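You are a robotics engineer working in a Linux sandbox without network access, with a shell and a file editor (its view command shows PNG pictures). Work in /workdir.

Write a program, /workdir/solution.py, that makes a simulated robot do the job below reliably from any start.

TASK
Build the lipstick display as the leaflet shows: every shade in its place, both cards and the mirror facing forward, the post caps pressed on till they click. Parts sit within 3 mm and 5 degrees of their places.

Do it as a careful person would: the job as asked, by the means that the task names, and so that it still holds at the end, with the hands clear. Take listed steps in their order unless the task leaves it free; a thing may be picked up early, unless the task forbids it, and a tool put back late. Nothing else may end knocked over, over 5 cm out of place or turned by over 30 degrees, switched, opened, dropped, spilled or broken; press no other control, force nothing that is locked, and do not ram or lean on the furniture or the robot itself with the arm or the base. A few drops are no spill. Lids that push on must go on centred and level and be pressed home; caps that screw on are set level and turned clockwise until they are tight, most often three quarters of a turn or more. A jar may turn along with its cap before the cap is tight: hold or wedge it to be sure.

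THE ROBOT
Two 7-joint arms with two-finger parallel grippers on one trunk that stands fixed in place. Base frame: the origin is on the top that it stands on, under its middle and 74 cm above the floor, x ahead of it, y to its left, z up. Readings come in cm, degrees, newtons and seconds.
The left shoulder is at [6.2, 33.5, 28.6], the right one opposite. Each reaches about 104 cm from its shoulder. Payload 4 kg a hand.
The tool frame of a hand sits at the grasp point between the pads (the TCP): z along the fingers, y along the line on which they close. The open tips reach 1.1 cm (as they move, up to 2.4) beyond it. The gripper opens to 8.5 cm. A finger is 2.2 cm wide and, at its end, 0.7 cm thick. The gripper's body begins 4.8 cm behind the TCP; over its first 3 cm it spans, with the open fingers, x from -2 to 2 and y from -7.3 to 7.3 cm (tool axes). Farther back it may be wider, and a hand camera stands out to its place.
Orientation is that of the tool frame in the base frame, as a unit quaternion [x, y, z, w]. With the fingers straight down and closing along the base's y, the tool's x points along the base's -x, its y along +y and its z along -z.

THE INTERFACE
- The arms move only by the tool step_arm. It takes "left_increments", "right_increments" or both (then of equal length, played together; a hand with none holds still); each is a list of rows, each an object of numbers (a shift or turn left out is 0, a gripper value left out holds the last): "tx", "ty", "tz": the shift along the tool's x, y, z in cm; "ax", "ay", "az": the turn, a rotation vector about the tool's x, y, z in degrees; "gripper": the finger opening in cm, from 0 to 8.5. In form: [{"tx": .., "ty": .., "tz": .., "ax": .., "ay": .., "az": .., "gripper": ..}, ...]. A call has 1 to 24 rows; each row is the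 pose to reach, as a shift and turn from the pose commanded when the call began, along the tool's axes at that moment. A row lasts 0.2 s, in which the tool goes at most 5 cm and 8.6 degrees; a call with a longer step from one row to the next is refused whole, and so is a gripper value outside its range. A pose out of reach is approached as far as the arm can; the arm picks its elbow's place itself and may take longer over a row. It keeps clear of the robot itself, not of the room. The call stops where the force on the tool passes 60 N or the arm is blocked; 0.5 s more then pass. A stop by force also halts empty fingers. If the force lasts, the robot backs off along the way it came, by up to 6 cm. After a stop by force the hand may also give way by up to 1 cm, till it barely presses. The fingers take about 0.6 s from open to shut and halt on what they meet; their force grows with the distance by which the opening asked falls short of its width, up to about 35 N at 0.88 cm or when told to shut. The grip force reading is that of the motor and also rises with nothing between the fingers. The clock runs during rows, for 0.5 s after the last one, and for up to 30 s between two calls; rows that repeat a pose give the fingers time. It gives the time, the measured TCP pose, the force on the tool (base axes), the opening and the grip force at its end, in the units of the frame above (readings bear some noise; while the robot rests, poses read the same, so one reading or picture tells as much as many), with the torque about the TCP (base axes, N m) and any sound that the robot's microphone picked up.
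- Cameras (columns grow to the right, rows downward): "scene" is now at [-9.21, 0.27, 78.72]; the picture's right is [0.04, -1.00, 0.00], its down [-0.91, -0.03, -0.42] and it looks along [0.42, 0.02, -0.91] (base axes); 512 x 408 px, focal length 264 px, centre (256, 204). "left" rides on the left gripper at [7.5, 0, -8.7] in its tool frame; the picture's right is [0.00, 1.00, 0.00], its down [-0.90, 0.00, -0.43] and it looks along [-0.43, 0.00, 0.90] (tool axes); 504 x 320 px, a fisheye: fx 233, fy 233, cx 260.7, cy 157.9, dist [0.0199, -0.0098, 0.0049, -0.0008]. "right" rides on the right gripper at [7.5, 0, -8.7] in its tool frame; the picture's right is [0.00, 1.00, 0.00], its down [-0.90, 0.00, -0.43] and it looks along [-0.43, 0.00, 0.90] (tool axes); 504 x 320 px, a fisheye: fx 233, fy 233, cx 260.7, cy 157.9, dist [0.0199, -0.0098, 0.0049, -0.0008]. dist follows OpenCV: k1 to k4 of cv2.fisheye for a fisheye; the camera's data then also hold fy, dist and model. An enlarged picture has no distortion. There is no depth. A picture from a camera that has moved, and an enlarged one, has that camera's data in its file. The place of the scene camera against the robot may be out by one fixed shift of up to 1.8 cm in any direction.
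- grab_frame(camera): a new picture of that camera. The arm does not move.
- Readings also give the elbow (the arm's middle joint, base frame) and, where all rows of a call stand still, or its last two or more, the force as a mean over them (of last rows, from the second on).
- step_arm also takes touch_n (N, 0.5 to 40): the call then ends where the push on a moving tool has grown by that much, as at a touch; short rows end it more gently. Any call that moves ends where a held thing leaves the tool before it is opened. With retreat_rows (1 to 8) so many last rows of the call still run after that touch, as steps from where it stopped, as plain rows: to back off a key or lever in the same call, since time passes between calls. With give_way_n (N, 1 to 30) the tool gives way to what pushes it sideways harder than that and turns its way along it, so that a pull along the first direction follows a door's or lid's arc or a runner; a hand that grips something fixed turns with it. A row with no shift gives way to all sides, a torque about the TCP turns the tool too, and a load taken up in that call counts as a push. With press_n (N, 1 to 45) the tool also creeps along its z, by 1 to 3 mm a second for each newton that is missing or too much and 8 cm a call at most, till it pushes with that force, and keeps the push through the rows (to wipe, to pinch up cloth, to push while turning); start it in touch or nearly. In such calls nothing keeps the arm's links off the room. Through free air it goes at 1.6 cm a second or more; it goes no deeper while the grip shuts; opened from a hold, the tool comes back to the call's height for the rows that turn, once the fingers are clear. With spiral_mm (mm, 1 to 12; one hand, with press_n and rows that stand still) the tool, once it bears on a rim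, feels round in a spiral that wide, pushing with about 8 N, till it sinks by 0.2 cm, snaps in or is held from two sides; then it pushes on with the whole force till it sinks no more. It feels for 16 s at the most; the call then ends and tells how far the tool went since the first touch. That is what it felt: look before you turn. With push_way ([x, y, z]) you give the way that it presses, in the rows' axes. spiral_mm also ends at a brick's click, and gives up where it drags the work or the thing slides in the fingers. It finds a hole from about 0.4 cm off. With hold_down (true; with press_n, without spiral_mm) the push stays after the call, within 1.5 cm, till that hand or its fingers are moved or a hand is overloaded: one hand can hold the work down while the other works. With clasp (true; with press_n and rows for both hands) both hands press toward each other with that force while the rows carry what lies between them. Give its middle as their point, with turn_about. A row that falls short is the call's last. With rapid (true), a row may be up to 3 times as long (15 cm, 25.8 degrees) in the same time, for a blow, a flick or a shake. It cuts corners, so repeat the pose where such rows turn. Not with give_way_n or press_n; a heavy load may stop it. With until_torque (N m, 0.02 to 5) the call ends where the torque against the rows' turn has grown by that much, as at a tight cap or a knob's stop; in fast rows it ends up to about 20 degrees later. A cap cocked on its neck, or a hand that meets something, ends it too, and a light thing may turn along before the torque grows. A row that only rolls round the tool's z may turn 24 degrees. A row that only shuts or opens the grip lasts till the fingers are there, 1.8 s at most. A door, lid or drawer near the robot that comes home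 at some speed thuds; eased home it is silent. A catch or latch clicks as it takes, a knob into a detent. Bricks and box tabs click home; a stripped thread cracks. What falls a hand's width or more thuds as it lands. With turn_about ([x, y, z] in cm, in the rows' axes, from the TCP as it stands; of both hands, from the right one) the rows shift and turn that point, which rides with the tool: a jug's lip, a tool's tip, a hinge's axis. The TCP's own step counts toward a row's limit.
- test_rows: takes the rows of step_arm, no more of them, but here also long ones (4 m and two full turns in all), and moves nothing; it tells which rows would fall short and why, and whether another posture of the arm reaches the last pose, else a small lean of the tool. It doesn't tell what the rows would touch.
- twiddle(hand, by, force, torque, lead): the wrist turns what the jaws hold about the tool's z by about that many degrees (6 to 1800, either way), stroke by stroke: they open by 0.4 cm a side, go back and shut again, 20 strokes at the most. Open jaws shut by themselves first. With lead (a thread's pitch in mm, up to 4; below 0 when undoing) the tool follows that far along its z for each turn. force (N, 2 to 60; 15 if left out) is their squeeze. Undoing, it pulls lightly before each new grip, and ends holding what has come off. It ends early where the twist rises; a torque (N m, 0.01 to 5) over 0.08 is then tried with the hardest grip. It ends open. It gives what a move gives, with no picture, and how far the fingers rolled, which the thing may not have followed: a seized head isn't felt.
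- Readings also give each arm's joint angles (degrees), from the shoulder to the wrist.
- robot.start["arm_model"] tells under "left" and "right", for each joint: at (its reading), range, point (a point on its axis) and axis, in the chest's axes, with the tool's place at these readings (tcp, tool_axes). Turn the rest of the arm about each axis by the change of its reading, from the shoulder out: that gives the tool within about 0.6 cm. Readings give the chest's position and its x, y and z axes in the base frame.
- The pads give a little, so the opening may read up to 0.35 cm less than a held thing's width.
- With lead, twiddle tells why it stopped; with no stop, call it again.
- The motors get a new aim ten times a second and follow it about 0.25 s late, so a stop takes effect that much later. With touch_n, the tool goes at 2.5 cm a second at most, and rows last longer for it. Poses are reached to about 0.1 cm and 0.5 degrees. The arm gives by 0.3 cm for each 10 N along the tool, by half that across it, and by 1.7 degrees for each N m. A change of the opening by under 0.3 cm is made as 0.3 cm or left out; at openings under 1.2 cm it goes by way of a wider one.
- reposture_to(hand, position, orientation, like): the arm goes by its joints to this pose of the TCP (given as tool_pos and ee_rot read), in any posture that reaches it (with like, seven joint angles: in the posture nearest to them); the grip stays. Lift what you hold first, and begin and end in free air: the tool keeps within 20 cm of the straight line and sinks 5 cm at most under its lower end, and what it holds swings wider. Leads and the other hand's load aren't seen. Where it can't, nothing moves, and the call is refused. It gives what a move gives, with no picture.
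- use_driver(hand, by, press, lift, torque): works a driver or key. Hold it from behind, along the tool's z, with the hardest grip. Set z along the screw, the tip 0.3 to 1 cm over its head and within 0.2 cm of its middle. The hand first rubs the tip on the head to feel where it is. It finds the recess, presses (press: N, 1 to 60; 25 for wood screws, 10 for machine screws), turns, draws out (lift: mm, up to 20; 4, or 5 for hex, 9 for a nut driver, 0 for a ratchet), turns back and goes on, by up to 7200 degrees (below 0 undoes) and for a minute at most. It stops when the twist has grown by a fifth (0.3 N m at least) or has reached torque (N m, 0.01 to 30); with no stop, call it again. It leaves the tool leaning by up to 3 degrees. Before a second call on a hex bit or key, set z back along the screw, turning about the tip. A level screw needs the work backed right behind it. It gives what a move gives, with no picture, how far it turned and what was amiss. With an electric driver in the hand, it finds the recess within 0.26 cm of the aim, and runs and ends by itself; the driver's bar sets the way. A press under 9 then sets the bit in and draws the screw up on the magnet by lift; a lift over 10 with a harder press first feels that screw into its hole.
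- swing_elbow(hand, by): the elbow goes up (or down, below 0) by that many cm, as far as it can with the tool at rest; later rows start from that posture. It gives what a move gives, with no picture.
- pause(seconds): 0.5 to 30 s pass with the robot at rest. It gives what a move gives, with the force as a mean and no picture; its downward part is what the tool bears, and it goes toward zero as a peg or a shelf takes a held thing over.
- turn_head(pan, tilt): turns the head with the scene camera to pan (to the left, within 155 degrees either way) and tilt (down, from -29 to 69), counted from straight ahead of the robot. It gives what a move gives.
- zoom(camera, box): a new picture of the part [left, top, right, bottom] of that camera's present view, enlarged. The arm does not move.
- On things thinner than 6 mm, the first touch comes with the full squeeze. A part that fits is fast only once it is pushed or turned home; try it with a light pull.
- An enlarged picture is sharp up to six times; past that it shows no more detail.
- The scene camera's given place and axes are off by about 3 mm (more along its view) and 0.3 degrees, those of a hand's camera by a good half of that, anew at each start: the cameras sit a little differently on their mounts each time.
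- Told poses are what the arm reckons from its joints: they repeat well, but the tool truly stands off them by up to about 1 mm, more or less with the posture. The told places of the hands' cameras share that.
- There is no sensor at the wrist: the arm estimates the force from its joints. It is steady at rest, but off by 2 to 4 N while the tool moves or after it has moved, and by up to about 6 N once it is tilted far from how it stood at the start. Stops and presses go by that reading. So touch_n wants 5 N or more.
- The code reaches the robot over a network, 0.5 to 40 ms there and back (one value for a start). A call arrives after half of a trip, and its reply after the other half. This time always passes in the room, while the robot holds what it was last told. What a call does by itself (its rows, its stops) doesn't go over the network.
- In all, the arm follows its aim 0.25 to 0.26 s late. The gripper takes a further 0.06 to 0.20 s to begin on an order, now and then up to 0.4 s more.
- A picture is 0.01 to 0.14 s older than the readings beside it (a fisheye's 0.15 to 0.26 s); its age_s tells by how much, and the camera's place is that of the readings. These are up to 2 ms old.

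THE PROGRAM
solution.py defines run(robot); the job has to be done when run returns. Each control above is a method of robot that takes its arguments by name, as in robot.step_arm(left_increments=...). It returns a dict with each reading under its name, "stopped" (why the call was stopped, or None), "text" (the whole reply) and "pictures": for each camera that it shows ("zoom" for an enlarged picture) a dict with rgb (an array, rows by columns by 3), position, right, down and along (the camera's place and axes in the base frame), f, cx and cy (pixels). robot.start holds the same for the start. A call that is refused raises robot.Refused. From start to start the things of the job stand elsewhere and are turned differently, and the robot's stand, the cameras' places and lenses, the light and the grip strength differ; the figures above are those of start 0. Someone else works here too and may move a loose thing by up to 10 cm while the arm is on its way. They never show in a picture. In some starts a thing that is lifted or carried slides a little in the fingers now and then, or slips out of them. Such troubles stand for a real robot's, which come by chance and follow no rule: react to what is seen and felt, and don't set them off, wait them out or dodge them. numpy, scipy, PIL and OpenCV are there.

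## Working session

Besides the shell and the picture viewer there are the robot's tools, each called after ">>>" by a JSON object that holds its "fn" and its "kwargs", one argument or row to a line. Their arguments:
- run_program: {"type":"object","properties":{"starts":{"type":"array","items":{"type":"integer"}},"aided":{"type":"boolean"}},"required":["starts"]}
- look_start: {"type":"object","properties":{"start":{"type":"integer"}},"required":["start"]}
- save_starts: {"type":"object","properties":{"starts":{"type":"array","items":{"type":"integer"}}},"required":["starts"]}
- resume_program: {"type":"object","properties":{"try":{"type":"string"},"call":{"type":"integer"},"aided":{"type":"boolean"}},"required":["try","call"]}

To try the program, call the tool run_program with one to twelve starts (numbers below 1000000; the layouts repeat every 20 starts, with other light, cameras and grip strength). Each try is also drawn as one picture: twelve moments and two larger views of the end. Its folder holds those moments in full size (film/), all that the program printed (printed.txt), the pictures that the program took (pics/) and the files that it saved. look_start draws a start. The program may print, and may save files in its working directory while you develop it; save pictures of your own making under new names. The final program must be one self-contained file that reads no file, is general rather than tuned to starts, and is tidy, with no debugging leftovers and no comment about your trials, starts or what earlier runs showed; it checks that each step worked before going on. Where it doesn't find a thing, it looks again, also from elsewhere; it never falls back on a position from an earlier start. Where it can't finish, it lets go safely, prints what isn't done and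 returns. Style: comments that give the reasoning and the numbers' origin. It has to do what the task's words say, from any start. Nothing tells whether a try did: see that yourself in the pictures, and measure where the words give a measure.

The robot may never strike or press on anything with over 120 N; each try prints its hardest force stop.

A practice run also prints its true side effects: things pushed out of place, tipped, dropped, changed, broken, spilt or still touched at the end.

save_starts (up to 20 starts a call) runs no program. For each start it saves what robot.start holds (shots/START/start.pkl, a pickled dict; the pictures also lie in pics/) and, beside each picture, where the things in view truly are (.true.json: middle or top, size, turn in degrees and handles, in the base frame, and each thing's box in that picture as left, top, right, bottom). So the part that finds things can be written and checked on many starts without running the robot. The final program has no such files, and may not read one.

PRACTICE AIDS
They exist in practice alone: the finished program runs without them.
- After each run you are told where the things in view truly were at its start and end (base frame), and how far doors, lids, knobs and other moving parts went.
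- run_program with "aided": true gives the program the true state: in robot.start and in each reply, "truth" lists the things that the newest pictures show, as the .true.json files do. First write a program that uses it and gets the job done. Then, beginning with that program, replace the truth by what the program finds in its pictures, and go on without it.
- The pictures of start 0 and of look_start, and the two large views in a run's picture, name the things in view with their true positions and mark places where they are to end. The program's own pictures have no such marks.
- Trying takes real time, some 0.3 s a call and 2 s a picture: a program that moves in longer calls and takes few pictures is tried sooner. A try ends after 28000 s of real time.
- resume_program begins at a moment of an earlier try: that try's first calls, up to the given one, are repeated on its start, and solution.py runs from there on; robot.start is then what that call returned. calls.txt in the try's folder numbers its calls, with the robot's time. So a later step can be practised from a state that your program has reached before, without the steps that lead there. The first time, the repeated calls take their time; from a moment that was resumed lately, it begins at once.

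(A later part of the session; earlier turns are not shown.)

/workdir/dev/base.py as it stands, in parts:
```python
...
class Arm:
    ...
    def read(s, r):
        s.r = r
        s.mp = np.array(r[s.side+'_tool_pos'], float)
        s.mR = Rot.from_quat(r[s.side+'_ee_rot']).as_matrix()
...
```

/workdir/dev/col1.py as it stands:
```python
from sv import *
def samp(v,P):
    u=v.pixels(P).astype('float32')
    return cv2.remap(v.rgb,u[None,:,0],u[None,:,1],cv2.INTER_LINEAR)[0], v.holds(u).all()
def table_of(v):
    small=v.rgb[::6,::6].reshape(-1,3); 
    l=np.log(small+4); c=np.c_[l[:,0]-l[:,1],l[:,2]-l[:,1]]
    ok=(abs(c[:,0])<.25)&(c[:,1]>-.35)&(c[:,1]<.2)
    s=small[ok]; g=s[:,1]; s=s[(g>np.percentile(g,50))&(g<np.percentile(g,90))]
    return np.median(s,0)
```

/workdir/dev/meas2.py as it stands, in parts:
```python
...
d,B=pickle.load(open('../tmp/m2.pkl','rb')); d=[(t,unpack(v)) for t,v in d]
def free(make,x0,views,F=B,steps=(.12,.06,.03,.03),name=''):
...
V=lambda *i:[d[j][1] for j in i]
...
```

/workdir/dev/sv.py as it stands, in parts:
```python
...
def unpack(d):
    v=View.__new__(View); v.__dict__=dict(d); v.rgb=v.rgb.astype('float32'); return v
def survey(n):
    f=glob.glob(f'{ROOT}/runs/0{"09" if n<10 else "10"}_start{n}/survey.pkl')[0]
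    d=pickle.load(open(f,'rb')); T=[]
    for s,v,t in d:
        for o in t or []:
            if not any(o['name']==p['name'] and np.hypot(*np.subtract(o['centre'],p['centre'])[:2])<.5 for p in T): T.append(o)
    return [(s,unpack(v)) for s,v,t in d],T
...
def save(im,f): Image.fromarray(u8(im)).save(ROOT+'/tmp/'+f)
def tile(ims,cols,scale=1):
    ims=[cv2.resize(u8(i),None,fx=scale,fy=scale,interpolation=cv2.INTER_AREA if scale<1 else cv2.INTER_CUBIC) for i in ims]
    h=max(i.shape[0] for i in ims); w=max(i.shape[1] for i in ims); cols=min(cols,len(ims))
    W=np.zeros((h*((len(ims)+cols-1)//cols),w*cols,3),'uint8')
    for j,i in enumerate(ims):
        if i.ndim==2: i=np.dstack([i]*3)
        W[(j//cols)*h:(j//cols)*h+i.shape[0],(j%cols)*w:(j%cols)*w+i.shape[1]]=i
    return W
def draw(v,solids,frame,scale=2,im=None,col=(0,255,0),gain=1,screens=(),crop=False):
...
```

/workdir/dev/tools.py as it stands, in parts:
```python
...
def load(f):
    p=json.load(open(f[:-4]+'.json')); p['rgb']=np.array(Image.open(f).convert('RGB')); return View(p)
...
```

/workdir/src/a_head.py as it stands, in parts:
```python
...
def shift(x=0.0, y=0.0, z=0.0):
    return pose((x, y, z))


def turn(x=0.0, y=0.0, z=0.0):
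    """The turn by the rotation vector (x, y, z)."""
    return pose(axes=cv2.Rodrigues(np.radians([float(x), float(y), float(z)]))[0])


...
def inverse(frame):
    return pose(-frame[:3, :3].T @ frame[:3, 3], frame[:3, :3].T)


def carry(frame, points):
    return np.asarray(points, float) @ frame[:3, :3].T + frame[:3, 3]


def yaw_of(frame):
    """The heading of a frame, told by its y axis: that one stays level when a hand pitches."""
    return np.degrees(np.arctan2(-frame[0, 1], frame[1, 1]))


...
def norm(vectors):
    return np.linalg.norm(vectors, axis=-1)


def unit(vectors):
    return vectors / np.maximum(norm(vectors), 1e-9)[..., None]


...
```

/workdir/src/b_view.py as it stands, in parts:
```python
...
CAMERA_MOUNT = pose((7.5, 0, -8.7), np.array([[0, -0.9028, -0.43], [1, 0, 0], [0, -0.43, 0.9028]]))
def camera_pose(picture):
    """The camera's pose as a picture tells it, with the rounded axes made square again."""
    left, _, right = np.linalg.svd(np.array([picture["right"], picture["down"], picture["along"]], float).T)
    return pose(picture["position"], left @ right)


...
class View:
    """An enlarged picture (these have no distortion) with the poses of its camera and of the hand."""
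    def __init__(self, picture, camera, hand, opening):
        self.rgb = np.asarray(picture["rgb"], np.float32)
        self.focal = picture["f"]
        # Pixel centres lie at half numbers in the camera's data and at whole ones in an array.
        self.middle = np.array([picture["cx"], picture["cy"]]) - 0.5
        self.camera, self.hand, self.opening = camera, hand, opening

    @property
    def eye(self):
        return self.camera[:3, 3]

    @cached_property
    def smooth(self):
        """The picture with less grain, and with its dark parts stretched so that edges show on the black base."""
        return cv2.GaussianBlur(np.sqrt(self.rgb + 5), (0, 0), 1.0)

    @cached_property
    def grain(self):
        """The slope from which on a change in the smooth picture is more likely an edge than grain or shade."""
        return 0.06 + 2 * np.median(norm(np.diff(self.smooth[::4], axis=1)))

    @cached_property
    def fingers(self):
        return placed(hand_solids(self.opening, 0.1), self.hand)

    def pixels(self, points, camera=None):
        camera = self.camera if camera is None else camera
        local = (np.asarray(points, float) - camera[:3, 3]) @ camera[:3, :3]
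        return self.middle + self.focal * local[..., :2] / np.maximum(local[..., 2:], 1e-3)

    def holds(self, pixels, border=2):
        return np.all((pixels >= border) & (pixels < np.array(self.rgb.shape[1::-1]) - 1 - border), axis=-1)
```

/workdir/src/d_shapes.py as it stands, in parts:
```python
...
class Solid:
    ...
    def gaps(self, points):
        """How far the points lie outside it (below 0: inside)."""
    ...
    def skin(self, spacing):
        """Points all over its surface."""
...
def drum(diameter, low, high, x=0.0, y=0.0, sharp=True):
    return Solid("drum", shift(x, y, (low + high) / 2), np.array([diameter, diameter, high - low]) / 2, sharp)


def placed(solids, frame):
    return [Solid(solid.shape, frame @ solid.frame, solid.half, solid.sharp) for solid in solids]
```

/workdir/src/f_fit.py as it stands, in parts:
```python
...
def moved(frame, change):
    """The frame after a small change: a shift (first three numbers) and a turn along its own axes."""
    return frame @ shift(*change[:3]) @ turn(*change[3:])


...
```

View /workdir/tmp/a.png

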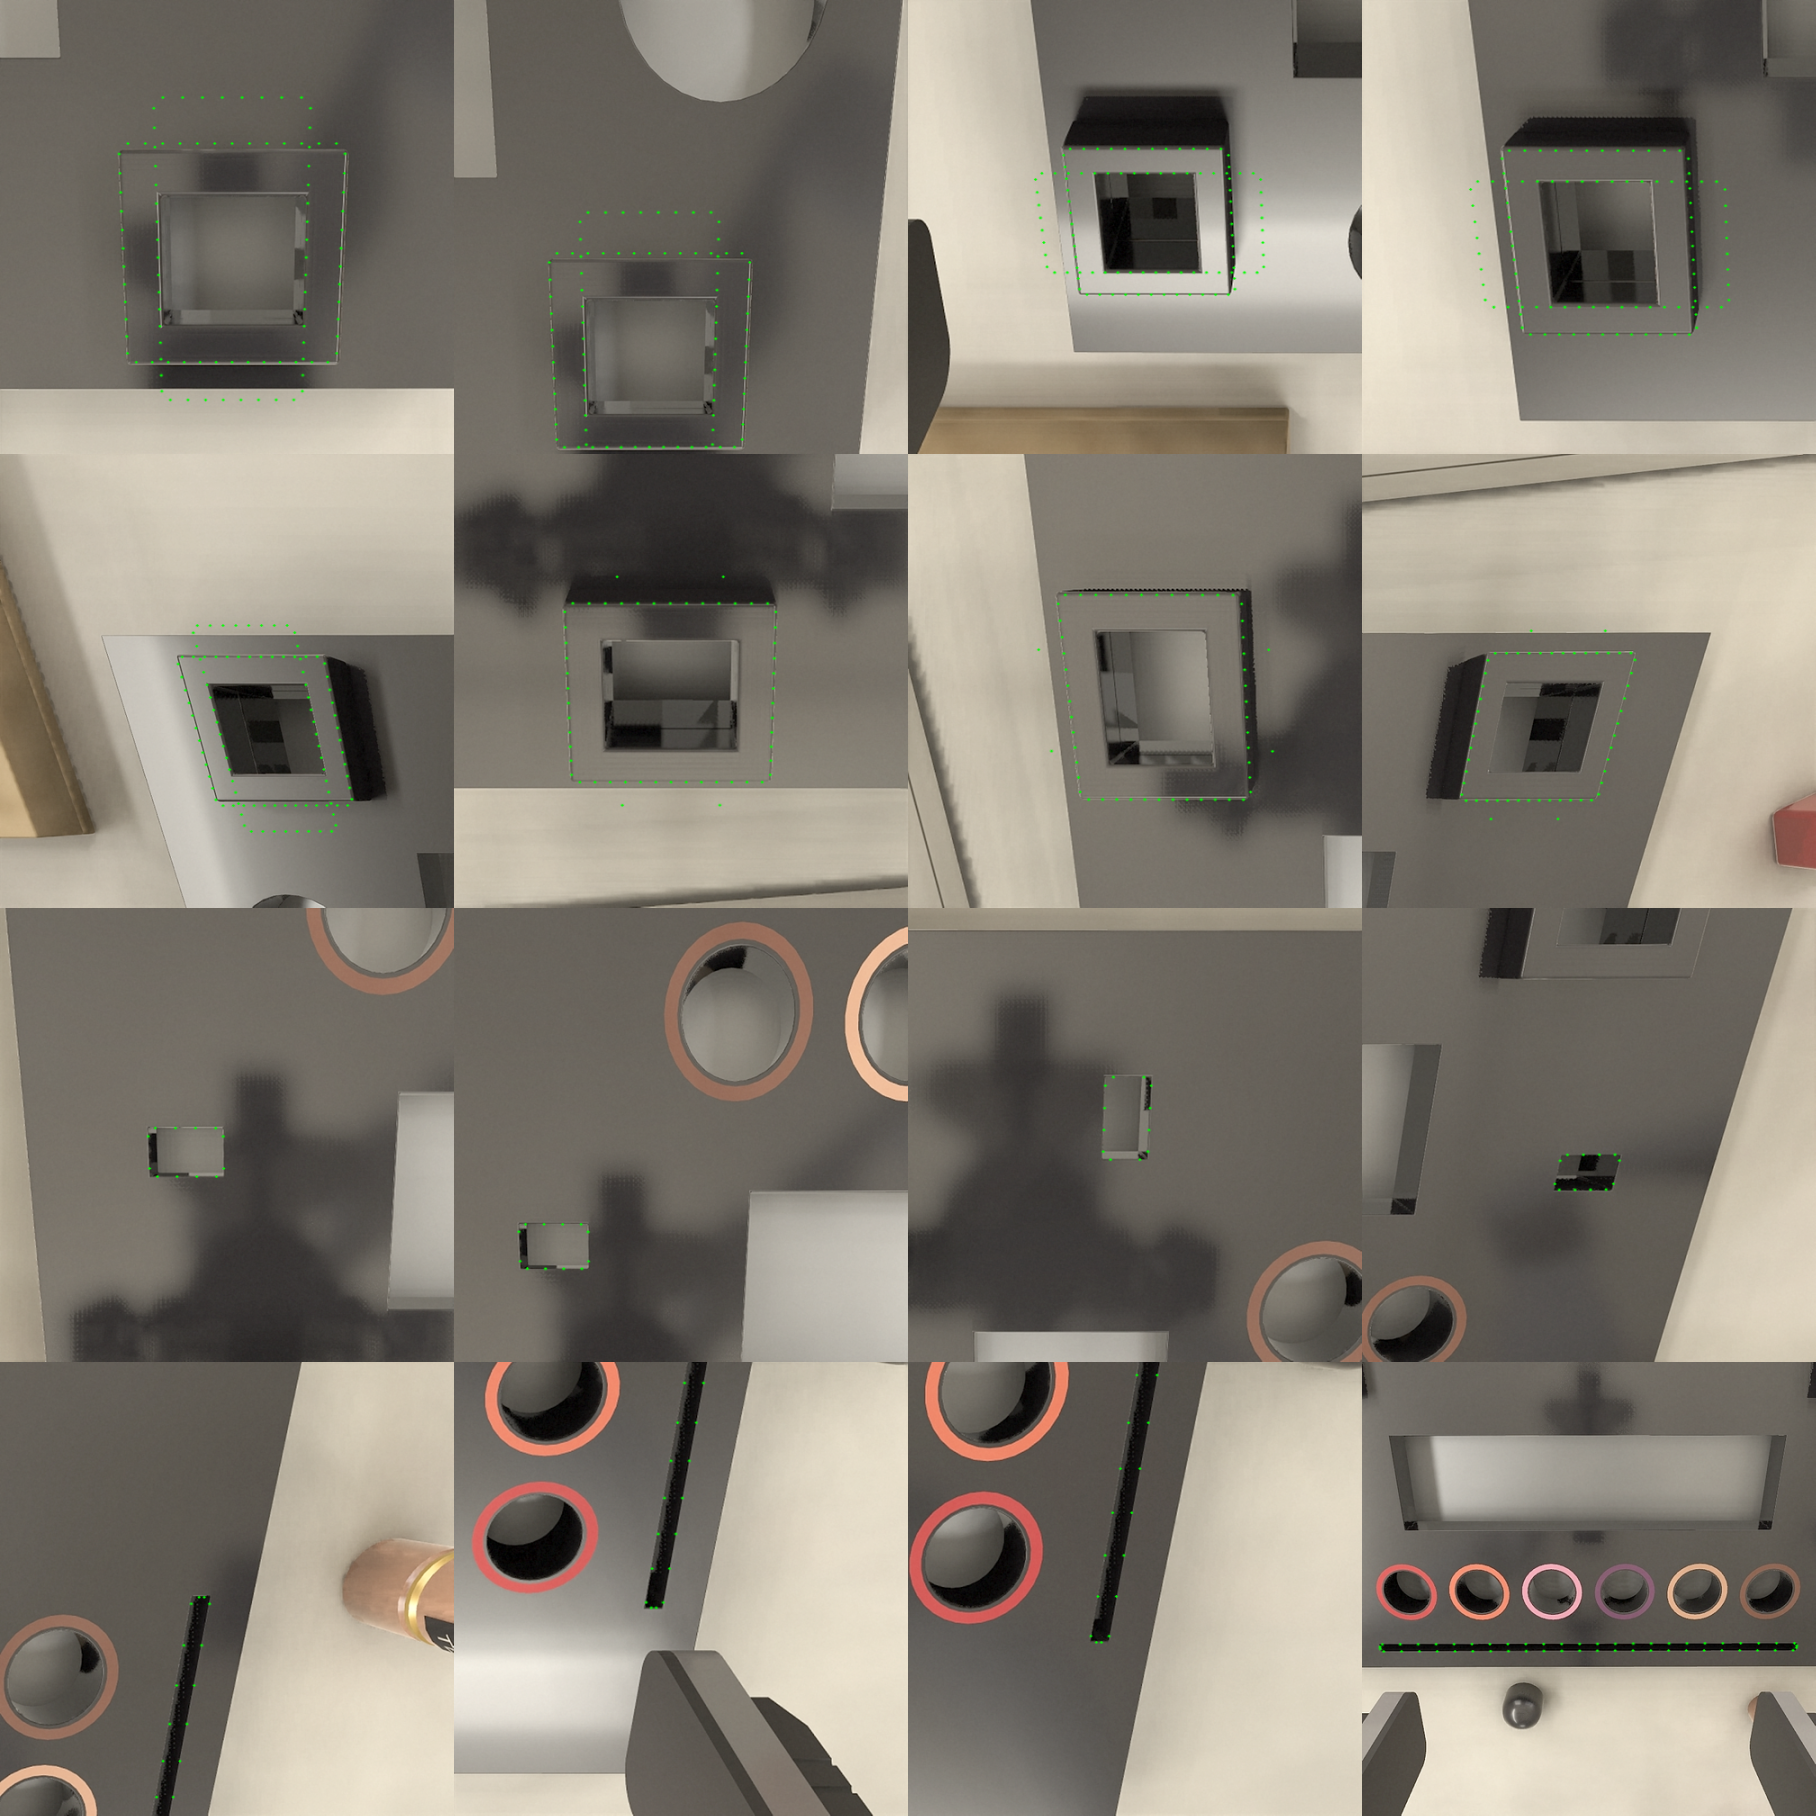

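```bash
cd /workdir/dev && cat > meas3.py <<'EOF'
from meas2 import *
ims=[]
for s,vs in ((1,V(1,2,16,20,24)),(-1,V(5,12,26))):
    mk=lambda x:[box(x[0],x[1],x[4],x[4],x[2],x[3]),box(x[5],x[6],x[4],x[4],x[2],x[3])]
    x=free(mk,[2.1,2.5,6.2,s*11.5,3.8,3.3,3.7],vs,steps=(.06,.03,.03),name='socket')
# parts, run 006 (left camera, same mount)
def pic(run,n,side='left'):
    f=glob.glob(f'/workdir/runs/{run:03d}_*/pics/{n:03d}_*.png')[0]
    p=json.load(open(f[:-4]+'.json')); p['rgb']=np.array(Image.open(f).convert('RGB'))
    c=camera_pose(p); h=c@inverse(CAMERA_MOUNT)
    return View(p,moved(c,[-0.232,0.01,-0.238*0-0.074,-0.102*0-0.238*0,0,0]),h,8.5)
def pic(run,n):
    f=glob.glob(f'/workdir/runs/{run:03d}_*/pics/{n:03d}_*.png')[0]
    p=json.load(open(f[:-4]+'.json')); p['rgb']=np.array(Image.open(f).convert('RGB'))
    c=camera_pose(p); h=c@inverse(CAMERA_MOUNT)
    v=d[0][1]; return View(p,h@inverse(v.hand)@v.camera,h,8.5)
print(inverse(CAMERA_MOUNT)@inverse(d[0][1].hand)@d[0][1].camera)
I=np.eye(4)
vs=[pic(6,n) for n in (41,43,48,54)]+V(30,31,34)
mk=lambda x:[box(x[0],x[1],2.6,x[2],x[3],x[4]),drum(x[5],x[2],x[6],x[3],x[4])]
x=free(mk,[2,2.4,16.5,42,34,.7,17.3],vs,I,name='post')
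mk2=lambda y:[box(y[0],y[1],y[2],x[2],x[3],x[4]-1.2+y[1]/2)]
ims+=[draw(v,mk(x)+[box(.45,.7,x[2],x[2],x[3],x[4]-1.2+.35)]+[Solid('box',shift(x[3],x[4]-1.2,13)@turn(x=90),np.array([.225,3.5,0]))],I,1) for v in vs]
vs=[pic(6,n) for n in (54,56)]+V(30,33)
def mk(x): return [box(x[0],x[1],2.6,7,x[2],x[3]),Solid('drum',shift(x[2],x[3],x[4])@turn(y=90),np.array([x[5],x[5],x[6]])/2)]
x=free(mk,[.8,1.4,42,24.5,9.7,6,.8],vs,I,name='mirror'); ims+=[draw(v,mk(x),I,1) for v in vs[1::2]]
vs=[pic(6,67),pic(4,34)]
F,q=fit([box(4,17,0,4.4)],shift(26.3,33,0)@turn(z=28),vs,(.3,.3,0,0,0,2)); print(F[:3,3],yaw_of(F),q)
mk=lambda x:[box(x[0],x[1],0,x[2])]+[box(x[3],x[3],x[2],x[2],x[5],x[4]*k) for k in (-1.5,-.5,.5,1.5)]
x=free(mk,[4,17,4.4,2.05,3.8,0],vs,F,name='riser'); ims+=[draw(v,mk(x),F,1) for v in vs]
vs=[pic(6,62)]
mk=lambda x:[drum(3.6,0,x[0],x[1],x[2]),drum(x[3],x[0],x[0],x[1],x[2])]
x=free(mk,[5,20.1,47.5,3.3],vs,I,name='pot'); ims+=[draw(v,mk(x),I,1) for v in vs]
save(tile(ims,4,.9),'a.png')
EOF
python3 meas3.py
```

```text
socket [  -6.84  -110.934    6.202   11.478    3.815    3.296    3.725] med 0.0082 worth 0.67 5
socket [  2.113   2.514   6.194 -11.5     3.808   3.338   3.731] med 0.0072 worth 0.83 3
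[[ 1.    -0.004  0.     0.01 ]
 [ 0.004  1.     0.002 -0.074]
 [-0.    -0.002  1.    -0.237]
 [ 0.     0.     0.     1.   ]]
post [ 1.963  2.354 16.475 42.01  33.977  0.606 17.316] med 0.0156 worth 0.75 7
mirror [ 0.785  1.347 41.99  24.519  9.79   5.942  0.789] med 0.0083 worth 0.73 4
[26.346 33.004  0.   ] 28.085157235792014 0.7119832633086993
riser [ 3.963 17.028  4.358  2.05   3.8    0.   ] med 0.0168 worth 0.68 2
pot [ 5.322 20.167 47.471  3.3  ] med 0.004 worth 0.93 1
```

View /workdir/tmp/a.png

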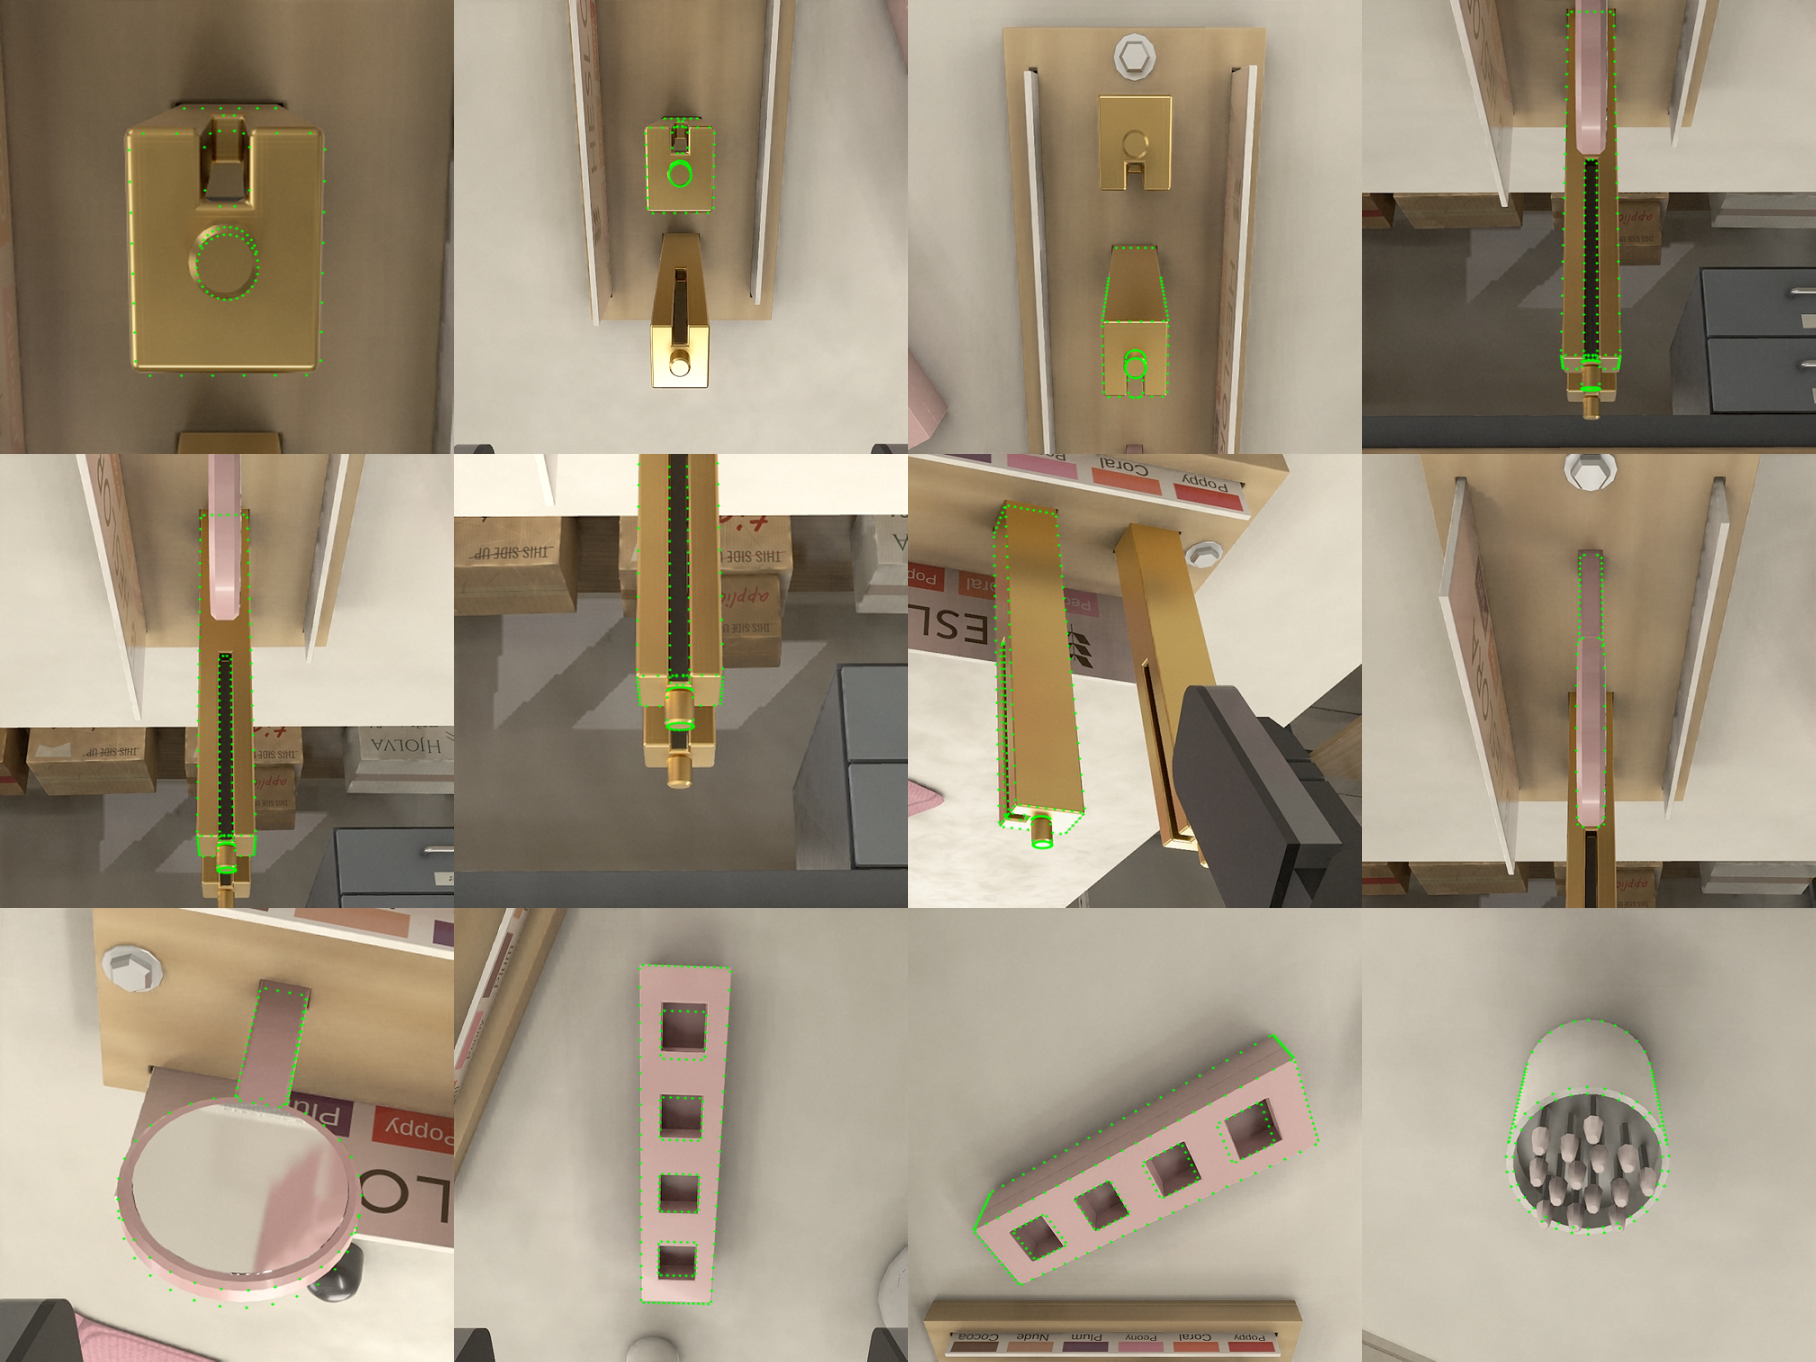

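```bash
cd /workdir/dev && cat > leaf1.py <<'EOF'
from sv import *
from col1 import table_of
V,T=survey(0)
# leaflet frame: origin at the middle of its foot, y along the foot to the left, z up the sheet
def leaf(x,y,yaw): return shift(x,y,0)@turn(z=yaw)@turn(y=30)
F=leaf(45.5,-23.95,np.degrees(np.arctan2(46.9-44.1,41.5)))
def flat(v,F,res=.07):
    Z,Y=np.meshgrid(np.arange(33,-3,-res),np.arange(24,-24,-res),indexing='ij')
    u=v.pixels(carry(F,np.stack([0*Y,Y,Z],-1))).astype('float32')
    im=cv2.remap(v.rgb/table_of(v)*200,u,None,cv2.INTER_CUBIC)
    for z in range(0,33,5): im[int((33-z)/res),::4]=(255,0,0)
    for y in range(-20,21,5): im[::4,int((24-y)/res)]=(255,0,0)
    return im
if __name__=='__main__': save(tile([flat(V[i][1],F) for i in (11,13,15,17)],2),'a.png')
EOF
python3 leaf1.py
```

```text
(no output)
```

View /workdir/tmp/a.png

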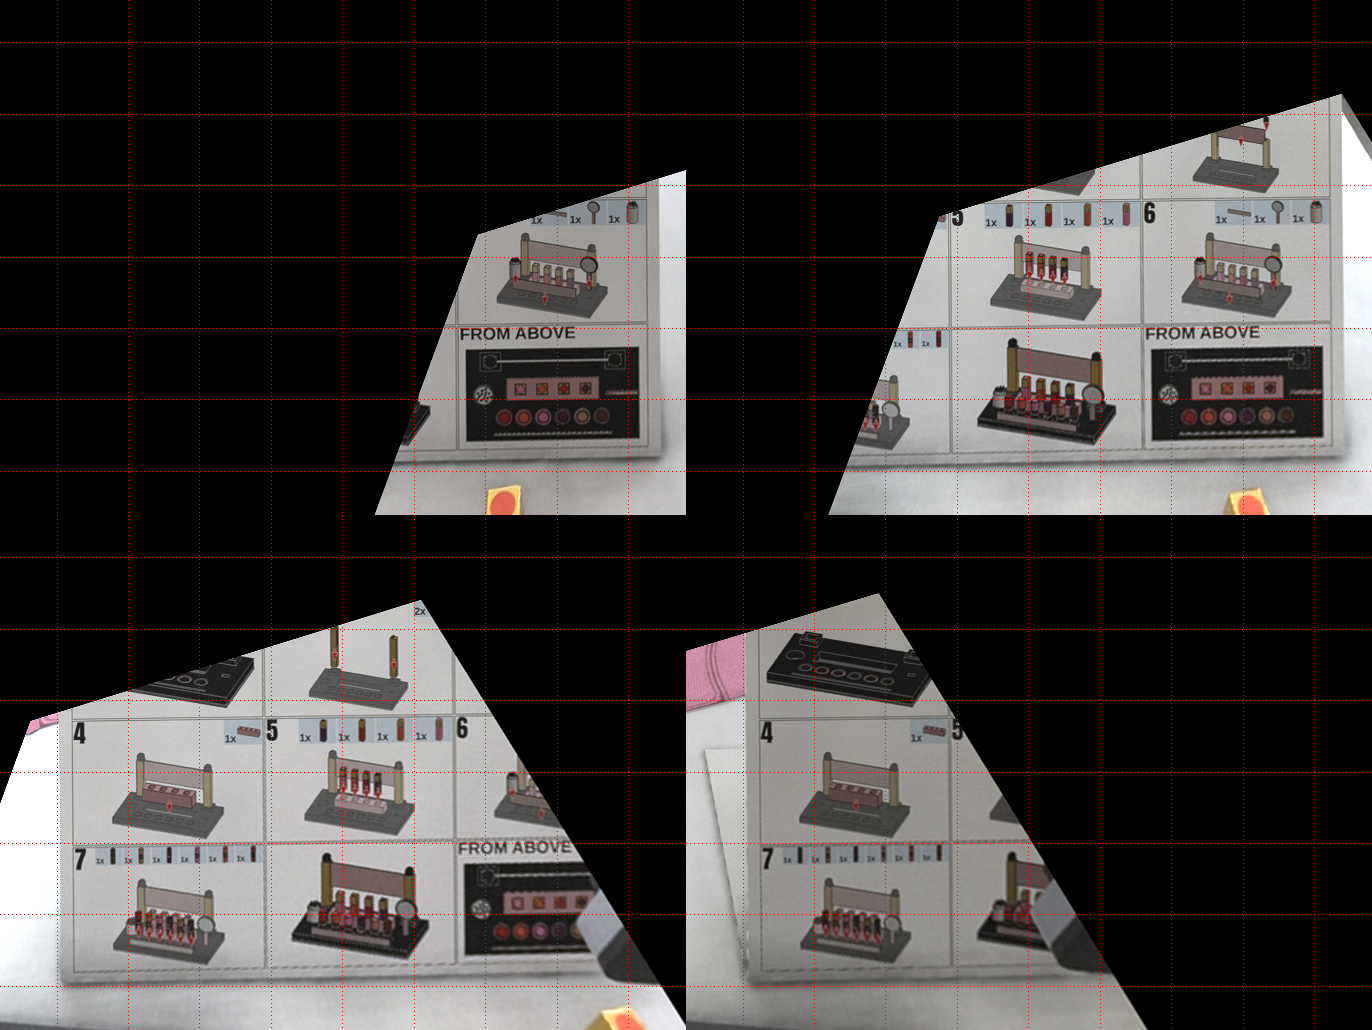

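```bash
cd /workdir && cat > src/e_parts.py <<'EOF'


def finger_reach(opening):
    """How far the fingertips reach beyond the TCP: they swing on links of 5.75 cm, from 1.1 cm when open to 2.4."""
    return np.sqrt(5.75 ** 2 - (3.7 - (8.54 - opening) / 2) ** 2) - 3.3


def hand_solids(opening, grown=0.0):
    """The hand in its tool frame, as measured in pictures that the other hand took of it."""
    tip, inner = finger_reach(opening), opening / 2
    solids = [box(3.8, 8.4, -9.7, -4.8), drum(7.5, -13, -9.7), drum(9.2, -31, -13),
              box(2.5, 2.6, -12, -8, x=-4.25),                                      # counterweight
              box(6.1, 2.6, -12.5, -9, x=6.75), box(4.1, 9.2, -18, -13, x=5.75)]    # the two cameras
    for side in (1, -1):
        solids += [box(2.2, 0.7, tip - 0.7, tip, y=side * (inner + 0.35)),
                   box(2.2, 1.35, tip - 4.4, tip - 0.7, y=side * (inner + 0.675))]
        # Each finger's two links, as bars between their joints.
        for depth, *joints in ((2.8, (inner + 2.4, tip - 5.1), (6.05, -7.3)), (3.8, (inner + 0.7, tip - 4.6), (1.3, -6.7))):
            start, end = (np.array([0, side * y, z]) for y, z in joints)
            lean = np.degrees(np.arctan2(start[1] - end[1], end[2] - start[2]))
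            solids.append(Solid("box", shift(*(start + end) / 2) @ turn(x=lean),
                                np.array([depth / 2, 0.6, norm(end - start) / 2 + 0.45])))
        solids.append(box(2.8, 2.4, tip - 5.6, tip - 4.3, y=side * (inner + 1.5)))
    return [Solid(solid.shape, solid.frame, solid.half + grown) for solid in solids]


# ---------------------------------------------------------------------------------------------------------------------
# The things of the job, as measured in enlarged pictures. A thing's frame lies at the middle of its foot, with z up
# and its face toward -x.
# ---------------------------------------------------------------------------------------------------------------------

# Red, green and blue as shares of those of the bare table.
COLOURS = {"red": (0.99, 0.30, 0.32), "orange": (1.2, 0.57, 0.46), "pink": (1.18, 0.74, 0.95),
           "purple": (0.5, 0.33, 0.48), "beige": (1.03, 0.76, 0.64), "brown": (0.56, 0.39, 0.34),
           "gold": (1.1, 0.92, 0.55), "rose": (1.11, 0.92, 0.96), "wood": (0.72, 0.6, 0.45)}
# The shades from left to right, as the leaflet's view from above shows them.
LIPSTICK_SHADES = ("red", "orange", "pink", "purple", "beige", "brown")
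GLOSS_SHADES = ("pink", "orange", "red", "purple")

BASE_TOP, SOCKET_TOP, RACK_TOP = 2.6, 3.8, 2.6
RINGS = [(-4.2, 9 - 3.6 * i) for i in range(6)]
SOCKETS = [(6.2, 11.5), (6.2, -11.5)]
RISER_PLACE, POT_PLACE, MIRROR_PLACE, STRIP_PLACE = (1, 0), (0, 12.8), (0, -12.8), (-7.3, 0)
RISER_HOLES = [(0, 6 - 4 * i) for i in range(4)]


@dataclass
class Patch:
    """Points of a thing that show a colour, or with wanted=False points beside it that show any other."""
    colour: str
    points: np.ndarray
    wanted: bool = True


def circle(radius, z, x=0.0, y=0.0, count=12):
    angles = np.arange(count) * 2 * np.pi / count
    return np.c_[x + radius * np.cos(angles), y + radius * np.sin(angles), np.full(count, z)]


def lattice(xs, ys, zs):
    return np.array(list(itertools.product(xs, ys, zs)), float)


@dataclass
class Thing:
    name: str
    solids: list
    patches: list = ()
    period: float = 360.0       # the turn about z after which it looks the same; 0 if it is round
    pose: np.ndarray = None     # None till it is found


def lipstick(shade):
    return Thing(f"{shade} lipstick", [drum(2.1, 0, 7.1)],
                 [Patch(shade, circle(0.35, 7.2, count=6)), Patch(shade, circle(0.8, 7.2)),
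                  Patch(shade, circle(1.45, 7.2), False), Patch("gold", circle(0.85, 7.8), False)], 0)


def gloss(shade):
    return Thing(f"{shade} gloss", [box(1.9, 1.9, 0, 5.2), box(1.8, 1.8, 5.2, 7.8), drum(1.36, 7.8, 7.8)],
                 [Patch(shade, circle(0.35, 7.8, count=6)), Patch("gold", lattice((-0.7, 0.7), (-0.7, 0.7), [7.8])),
                  Patch(shade, circle(1.1, 7.8), False)], 90)


def cap():
    return Thing("post cap", [drum(2.2, 0, 1.3), Solid("ball", shift(z=1.3), np.full(3, 1.1))],
                 [Patch("dark", circle(0.6, 1.3, count=8)), Patch("dark", circle(2.1, 1.3), False),
                  Patch("dark", circle(0.6, 6.0, count=8), False)], 0)


def pot():
    return Thing("wand pot", [drum(3.6, 0, 5.3), drum(3.3, 5.3, 5.3), drum(2.9, 5.3, 6.8, sharp=False)],
                 [Patch("speckled", circle(0.4, 6.0, count=6)), Patch("speckled", circle(1.0, 6.0)),
                  Patch("speckled", circle(2.9, 5.3), False), Patch("dark", circle(2.3, 5.3), False)], 0)


def riser():
    holes = [y for _, y in RISER_HOLES]
    return Thing("gloss riser", [box(4, 17, 0, 4.4)] + [box(2.04, 2.04, 4.4, 4.4, y=y) for y in holes],
                 [Patch("rose", lattice([x], range(-8, 9, 2), [4.4])) for x in (-1.5, 1.5)] +
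                 [Patch("rose", lattice((-1, 0, 1), [y], [4.4])) for y in (-7.8, 0, 7.8)] +
                 [Patch("rose", lattice((-0.5, 0.5), holes, [4.4]), False),
                  Patch("rose", lattice((-2.6, 2.6), range(-8, 9, 2), [4.4]), False)], 180)


def base():
    solids = [box(17, 32, 0, BASE_TOP), box(4.16, 17.16, BASE_TOP, BASE_TOP, *RISER_PLACE),
              box(0.42, 21.8, BASE_TOP, BASE_TOP, *STRIP_PLACE), drum(3.76, BASE_TOP, BASE_TOP, *POT_PLACE),
              box(0.9, 1.5, BASE_TOP, BASE_TOP, *MIRROR_PLACE)]
    solids += [drum(diameter, BASE_TOP, BASE_TOP, *place) for place in RINGS for diameter in (2.96, 2.38)]
    for place in SOCKETS:
        solids += [box(3.32, 3.72, BASE_TOP, SOCKET_TOP, *place), box(2.12, 2.52, SOCKET_TOP, SOCKET_TOP, *place)]
    rings = np.vstack([circle(1.34, BASE_TOP, *place) for place in RINGS])
    return Thing("base", solids, [Patch("tinted", rings[i:i + 24]) for i in (0, 24, 48)] +
                 [Patch("tinted", np.vstack([circle(0.6, BASE_TOP, *place, 4) for place in RINGS]), False),
                  Patch("dark", lattice((-8, -6.4, -2, 4, 7.5), (-15, -7.2, 0, 7.2, 15), [BASE_TOP]))])


def rack():
    return Thing("rack", [box(12, 26, 0, RACK_TOP)],
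                 [Patch("wood", lattice((-5.5, -2.5, 2.5, 5.5), ys, [RACK_TOP])) for ys in ((-12, -11), (-4, 4), (11, 12))] +
                 [Patch("wood", np.vstack([lattice((-7.5, 7.5), range(-12, 13, 4), [RACK_TOP]),
                                           lattice(range(-4, 5, 2), (-14.5, 14.5), [RACK_TOP])]), False)])


def leaflet():
    """An A3 sheet on a stand, leaning back by 30 degrees. The black view from above, low on its right, marks it."""
    sheet = turn(y=30)
    panel = [carry(sheet, lattice([0], ys, zs)) for ys, zs in (((-19, -16, -13.4, -11, -7.8), (1.75, 7.5)),
                                                               ((-18.8, -7.8), (2.9, 4.6, 6.35)))]
    paper = carry(sheet, lattice([0], (-20.3, -6.2), (1.75, 4.6, 7.5)))
    blank = carry(sheet, lattice([0], (-19, -16, -13.4, -11, -7.8), (0.6, 10.4)))
    finished = carry(sheet, lattice([0], (-3, -1, 1, 3), (2.3, 2.9)))
    return Thing("leaflet", placed([box(0.3, 42, 0, 29.7, x=0.15), Solid("box", shift(0, -13.4, 4.65) @ turn(y=90),
                                                                         np.array([3.2, 6, 0]))], sheet),
                 [Patch("dark", points) for points in panel + [finished]] +
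                 [Patch("dark", paper, False), Patch("dark", blank, False)])
EOF
cat > src/g_search.py <<'EOF'


# ---------------------------------------------------------------------------------------------------------------------
# Searching the table by colour
# ---------------------------------------------------------------------------------------------------------------------

def table_colour(view):
    """The bare table's colour in a view: that of the lighter ones among its nearly grey pixels."""
    rgb = view.rgb[::6, ::6].reshape(-1, 3) + 4
    red, blue = np.log(rgb[:, 0] / rgb[:, 1]), np.log(rgb[:, 2] / rgb[:, 1])
    grey = rgb[(np.abs(red) < 0.25) & (np.abs(blue + 0.08) < 0.28)]
    grey = grey if len(grey) > 50 else rgb
    low, high = np.percentile(grey[:, 1], (50, 90))
    return np.median(grey[(grey[:, 1] >= low) & (grey[:, 1] <= high)], axis=0) - 4


def likeness(view, colour):
    """How well each pixel fits a colour, from 0 to 1. Light and gloss change a colour's hue least."""
    if colour not in view.likenesses:
        rgb = cv2.GaussianBlur(view.rgb, (0, 0), 0.7) / table_colour(view)
        light = rgb.max(-1) + 0.02
        tint = (rgb[..., ::2] - rgb[..., 1:2]) / light[..., None]
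        if colour == "dark":
            misfit = (light / 0.25) ** 2 + (norm(tint) * light / 0.05) ** 2
        elif colour == "tinted":
            misfit = (0.3 / (norm(tint) + 1e-3)) ** 2
        elif colour == "speckled":
            blur = 0.3 * view.focal / view.eye[2]       # the wands' tips are 0.3 cm thick
            spread = cv2.GaussianBlur(np.abs(light - cv2.GaussianBlur(light, (0, 0), blur)), (0, 0), blur)
            misfit = (0.16 / (spread + 1e-3)) ** 2 + (norm(cv2.GaussianBlur(tint, (0, 0), blur)) / 0.1) ** 2
        else:
            model = np.array(COLOURS[colour])
            aim = (model[::2] - model[1]) / model.max()
            strength, hue = norm(aim), unit(aim)
            misfit = ((tint @ hue - strength) / (0.02 + 0.15 * strength)) ** 2 + (np.log(light / model.max()) / 0.2) ** 2 \
                + (tint @ (hue[1], -hue[0]) / (0.07 if colour in ("gold", "wood") else 0.03)) ** 2
        view.likenesses[colour] = (1 / (1 + (misfit / 4) ** 2)).astype(np.float32)
    return view.likenesses[colour]


class Chart:
    """What several views show at a given height over a part of the table, laid over one another."""
    CELL = 0.2

    def __init__(self, views, low, high):
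        self.views, self.low, self.layers = views, np.array(low[:2], float), {}
        self.shape = tuple(np.ceil((np.array(high[:2]) - self.low) / self.CELL).astype(int))
        self.places = self.low + self.CELL * np.stack(np.indices(self.shape), -1)

    def layer(self, colour, height):
        if (colour, height) not in self.layers:
            total = np.zeros(self.shape + (2,), np.float32)
            for view in self.views:
                lens = np.array([[view.focal, 0, view.middle[0]], [0, view.focal, view.middle[1]], [0, 0, 1]])
                cells = np.array([[0, self.CELL, self.low[0]], [self.CELL, 0, self.low[1]], [0, 0, height], [0, 0, 1]])
                image = np.dstack([likeness(view, colour), np.ones_like(view.weight)]) * view.weight[..., None]
                total += cv2.warpPerspective(image, lens @ inverse(view.camera)[:3] @ cells, self.shape[::-1],
                                             flags=cv2.INTER_LINEAR | cv2.WARP_INVERSE_MAP)
            self.layers[colour, height] = total[..., 0] / (total[..., 1] + 0.05)
        return self.layers[colour, height]

    def score(self, patches, stance):
        """For each cell, how well a thing that stood there, turned like stance, would explain the colours."""
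        result = np.ones(self.shape, np.float32)
        for patch in patches:
            mean = np.zeros(self.shape, np.float32)
            for x, y, z in carry(stance, patch.points):
                step = np.array([[1, 0, y / self.CELL], [0, 1, x / self.CELL]])
                mean += cv2.warpAffine(self.layer(patch.colour, round(z * 5) / 5), step, self.shape[::-1],
                                       flags=cv2.INTER_NEAREST | cv2.WARP_INVERSE_MAP) / len(patch.points)
            result *= mean if patch.wanted else 1 - mean
        return np.maximum(result, 0) ** (1 / sum(patch.wanted for patch in patches))

    def search(self, thing, stances, taken=(), count=1):
        """The likeliest poses of a thing, each with its score, outside the solids that are taken."""
        scores = np.array([self.score(thing.patches, stance) for stance in stances])
        best, found = scores.max(0), []
        while len(found) < count and best.max() > 0:
            cell = np.unravel_index(best.argmax(), self.shape)
            guess = shift(*self.places[cell]) @ stances[scores[(slice(None), *cell)].argmax()]
            if all(solid.gaps(carry(guess, thing.solids[0].frame[:3, 3])) > 0.5 for solid in taken):
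                found.append((float(best[cell]), guess))
            best[norm(self.places - self.places[cell]) < 2] = 0
        return found
EOF
python3 - <<'EOF'
s=open('/workdir/src/b_view.py').read()
s=s.replace("""        self.camera, self.hand, self.opening = camera, hand, opening
""","""        self.camera, self.hand, self.opening = camera, hand, opening
        self.likenesses = {}
""")
s=s.replace("""    def pixels(self, points, camera=None):""","""    @cached_property
    def weight(self):
        \"\"\"How much each pixel counts: the steeper it looks down the more, and not at all where a finger is.\"\"\"
        rays = np.dstack([*(np.indices(self.rgb.shape[:2])[::-1] - self.middle[:, None, None]) / self.focal,
                          np.ones(self.rgb.shape[:2])])
        weight = np.clip(-unit(rays) @ self.camera[2, :3], 0, 1).astype(np.float32) ** 2
        for solid in self.fingers:
            corners = solid.skin(100)
            if carry(inverse(self.camera), corners)[:, 2].min() > 1:
                cv2.fillConvexPoly(weight, cv2.convexHull(self.pixels(corners).astype(np.int32)), 0)
        return weight

    def pixels(self, points, camera=None):""")
open('/workdir/src/b_view.py','w').write(s)
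s=open('/workdir/dev/sv.py').read()
s=s.replace("v.rgb=v.rgb.astype('float32'); return v","v.rgb=v.rgb.astype('float32'); v.likenesses={}; return v")
open('/workdir/dev/sv.py','w').write(s)
EOF
cd dev && cat > det1.py <<'EOF'
from sv import *
import time
yaws=lambda a,b,s:[turn(z=y) for y in np.arange(a,b,s)]
out={}
for n in map(int,sys.argv[1:]):
    t0=time.time()
    V,T=survey(n); views=[v for s,v in V]
    C=Chart(views,(-14,-72),(74,76)); line=f'{n}: '
    res={}
    for th,st in ((base(),yaws(-6,6.1,2)),(rack(),yaws(0,1,2)),(leaflet(),yaws(-30,31,3))):
        f=C.search(th,st,count=2); F=f[0][1]; res[th.name]=F
        line+=f'{th.name} {F[0,3]:.1f},{F[1,3]:.1f},{yaw_of(F):.0f} s {f[0][0]:.2f}/{f[1][0]:.2f}; '
    print(line,round(time.time()-t0,1)); out[n]=res
    pickle.dump(res,open(f'../tmp/big{n}.pkl','wb'))
EOF
python3 det1.py 0 1 2 3 4 5 6 7 8 9 > ../tmp/o1 & python3 det1.py 10 11 12 13 14 15 16 17 18 19 > ../tmp/o2; wait; cat ../tmp/o1 ../tmp/o2
```

```text
0: base 32.8,-0.8,-0 s 0.83/0.70; rack 41.8,31.6,-0 s 0.65/0.48; leaflet 46.4,-25.0,3 s 0.76/0.51;  3.2
1: base 33.0,-11.0,-0 s 0.87/0.73; rack 41.8,21.4,-0 s 0.63/0.45; leaflet 50.0,-46.2,-3 s 0.77/0.52;  3.2
2: base 28.2,-6.0,-0 s 0.83/0.71; rack 37.0,26.4,-0 s 0.64/0.46; leaflet 46.0,-38.2,-3 s 0.79/0.51;  3.0
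3: base 33.0,-0.8,-0 s 0.81/0.69; rack 41.6,31.6,-0 s 0.64/0.47; leaflet 43.4,-28.0,-0 s 0.76/0.50;  3.0
4: base 23.2,-5.8,-0 s 0.88/0.73; rack 32.6,26.8,-0 s 0.59/0.48; leaflet 35.8,-33.8,3 s 0.67/0.50;  2.8
5: base 33.2,19.0,-0 s 0.76/0.67; rack 42.0,51.2,-0 s 0.65/0.48; leaflet 51.8,-11.2,-0 s 0.76/0.51;  2.8
6: base 28.0,-1.0,-0 s 0.75/0.66; rack 37.0,31.6,-0 s 0.63/0.46; leaflet 47.8,-38.0,6 s 0.78/0.50;  2.7
7: base 28.0,3.8,-0 s 0.83/0.71; rack 37.2,36.2,-0 s 0.63/0.48; leaflet 42.2,-24.6,-3 s 0.76/0.50;  2.7
8: base 32.8,-1.2,-0 s 0.82/0.70; rack 41.6,31.2,-0 s 0.67/0.50; leaflet 49.8,-35.4,-9 s 0.78/0.51;  2.9
9: base 27.8,-6.0,-0 s 0.86/0.73; rack 36.8,26.4,-0 s 0.65/0.46; leaflet 44.0,-42.2,-3 s 0.77/0.52;  2.9
10: base 33.0,-1.0,-0 s 0.81/0.70; rack 41.8,31.2,-0 s 0.70/0.50; leaflet 51.6,-34.4,-0 s 0.74/0.50;  3.3
11: base 33.2,-1.0,-0 s 0.83/0.70; rack 42.0,31.6,-0 s 0.71/0.50; leaflet 49.8,-25.6,-0 s 0.76/0.50;  3.1
12: base 33.0,-6.0,-0 s 0.84/0.72; rack 42.0,26.4,-0 s 0.69/0.52; leaflet 53.0,-39.8,-3 s 0.77/0.53;  3.0
13: base 23.0,9.2,-0 s 0.76/0.65; rack 32.4,41.4,-0 s 0.62/0.48; leaflet 38.8,-21.8,3 s 0.73/0.50;  2.9
14: base 33.2,-11.0,-0 s 0.75/0.64; rack 42.2,21.6,-0 s 0.67/0.49; leaflet 47.6,-37.2,-3 s 0.79/0.52;  3.0
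15: base 23.2,-1.0,-0 s 0.74/0.64; rack 32.4,31.4,-0 s 0.59/0.47; leaflet 40.8,-37.0,3 s 0.78/0.49;  3.0
16: base 33.0,-1.2,-0 s 0.74/0.65; rack 41.6,31.2,-0 s 0.71/0.51; leaflet 45.8,-36.6,3 s 0.73/0.50;  2.8
17: base 33.0,-1.0,-0 s 0.79/0.67; rack 41.6,31.0,-0 s 0.70/0.50; leaflet 50.8,-33.0,-3 s 0.75/0.55;  2.8
18: base 33.2,-5.8,-0 s 0.84/0.72; rack 42.0,26.4,-0 s 0.68/0.51; leaflet 51.8,-35.4,-0 s 0.76/0.52;  2.8
19: base 33.2,9.2,-0 s 0.71/0.61; rack 42.2,41.4,-0 s 0.67/0.50; leaflet 44.4,-24.4,-0 s 0.76/0.51;  3.1
```

```bash
cd /workdir/dev && cat > det2.py <<'EOF'
from sv import *
from col1 import table_of
ims=[]
for n in range(20):
    V,T=survey(n); views=[v for s,v in V if s=='right']
    F=pickle.load(open(f'../tmp/big{n}.pkl','rb'))['leaflet']
    L=leaflet(); F2,q=fit(L.solids,F,views,(.6,.6,0,0,0,3)); 
    S=F2@turn(y=30); c=carry(S,[0,-13.4,4.65])
    ok=[v for v in views if v.holds(v.pixels(carry(S,lattice([0],(-19,-8),(2,8))))).all()]
    v=min(ok,key=lambda v:norm(v.eye-c))
    Z,Y=np.meshgrid(np.arange(8.5,1,-.04),np.arange(-6.5,-20,-.04),indexing='ij')
    im=cv2.remap(v.rgb/table_of(v)*300,v.pixels(carry(S,np.stack([0*Y,Y,Z],-1))).astype('float32'),None,cv2.INTER_CUBIC)
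    ims.append(im); print(n,(inverse(F)@F2)[:2,3],round(yaw_of(F2),1),round(q,2),end=' | ')
save(tile(ims,5),'a.png')
EOF
python3 det2.py
```

```text
0 [-0.187 -0.273] 4.8 0.78 | 1 [ 0.122 -0.186] -4.3 0.77 | 2 [-0.138 -0.111] -1.6 0.76 | 3 [ 0.052 -0.13 ] -0.5 0.82 | 4 [-0.193  0.42 ] 1.2 0.67 | 5 [-0.149  0.471] 1.6 0.82 | 6 [-0.206  0.552] 7.6 0.69 | 7 [-0.226 -0.314] -1.4 0.72 | 8 [-0.293 -0.23 ] -6.8 0.77 | 9 [ 0.039 -0.218] -2.8 0.68 | 10 [-0.101 -0.276] 1.1 0.77 | 11 [-0.146 -0.253] 1.4 0.76 | 12 [-0.028  0.491] -3.5 0.67 | 13 [-0.754  0.126] 3.9 0.66 | 14 [-0.154 -0.245] -2.9 0.81 | 15 [-0.593  0.15 ] 3.7 0.71 | 16 [-0.051 -0.008] 2.4 0.79 | 17 [0.198 0.094] -4.2 0.77 | 18 [-0.05  -0.064] -0.6 0.83 | 19 [-0.199  0.257] 0.2 0.72 | 
```

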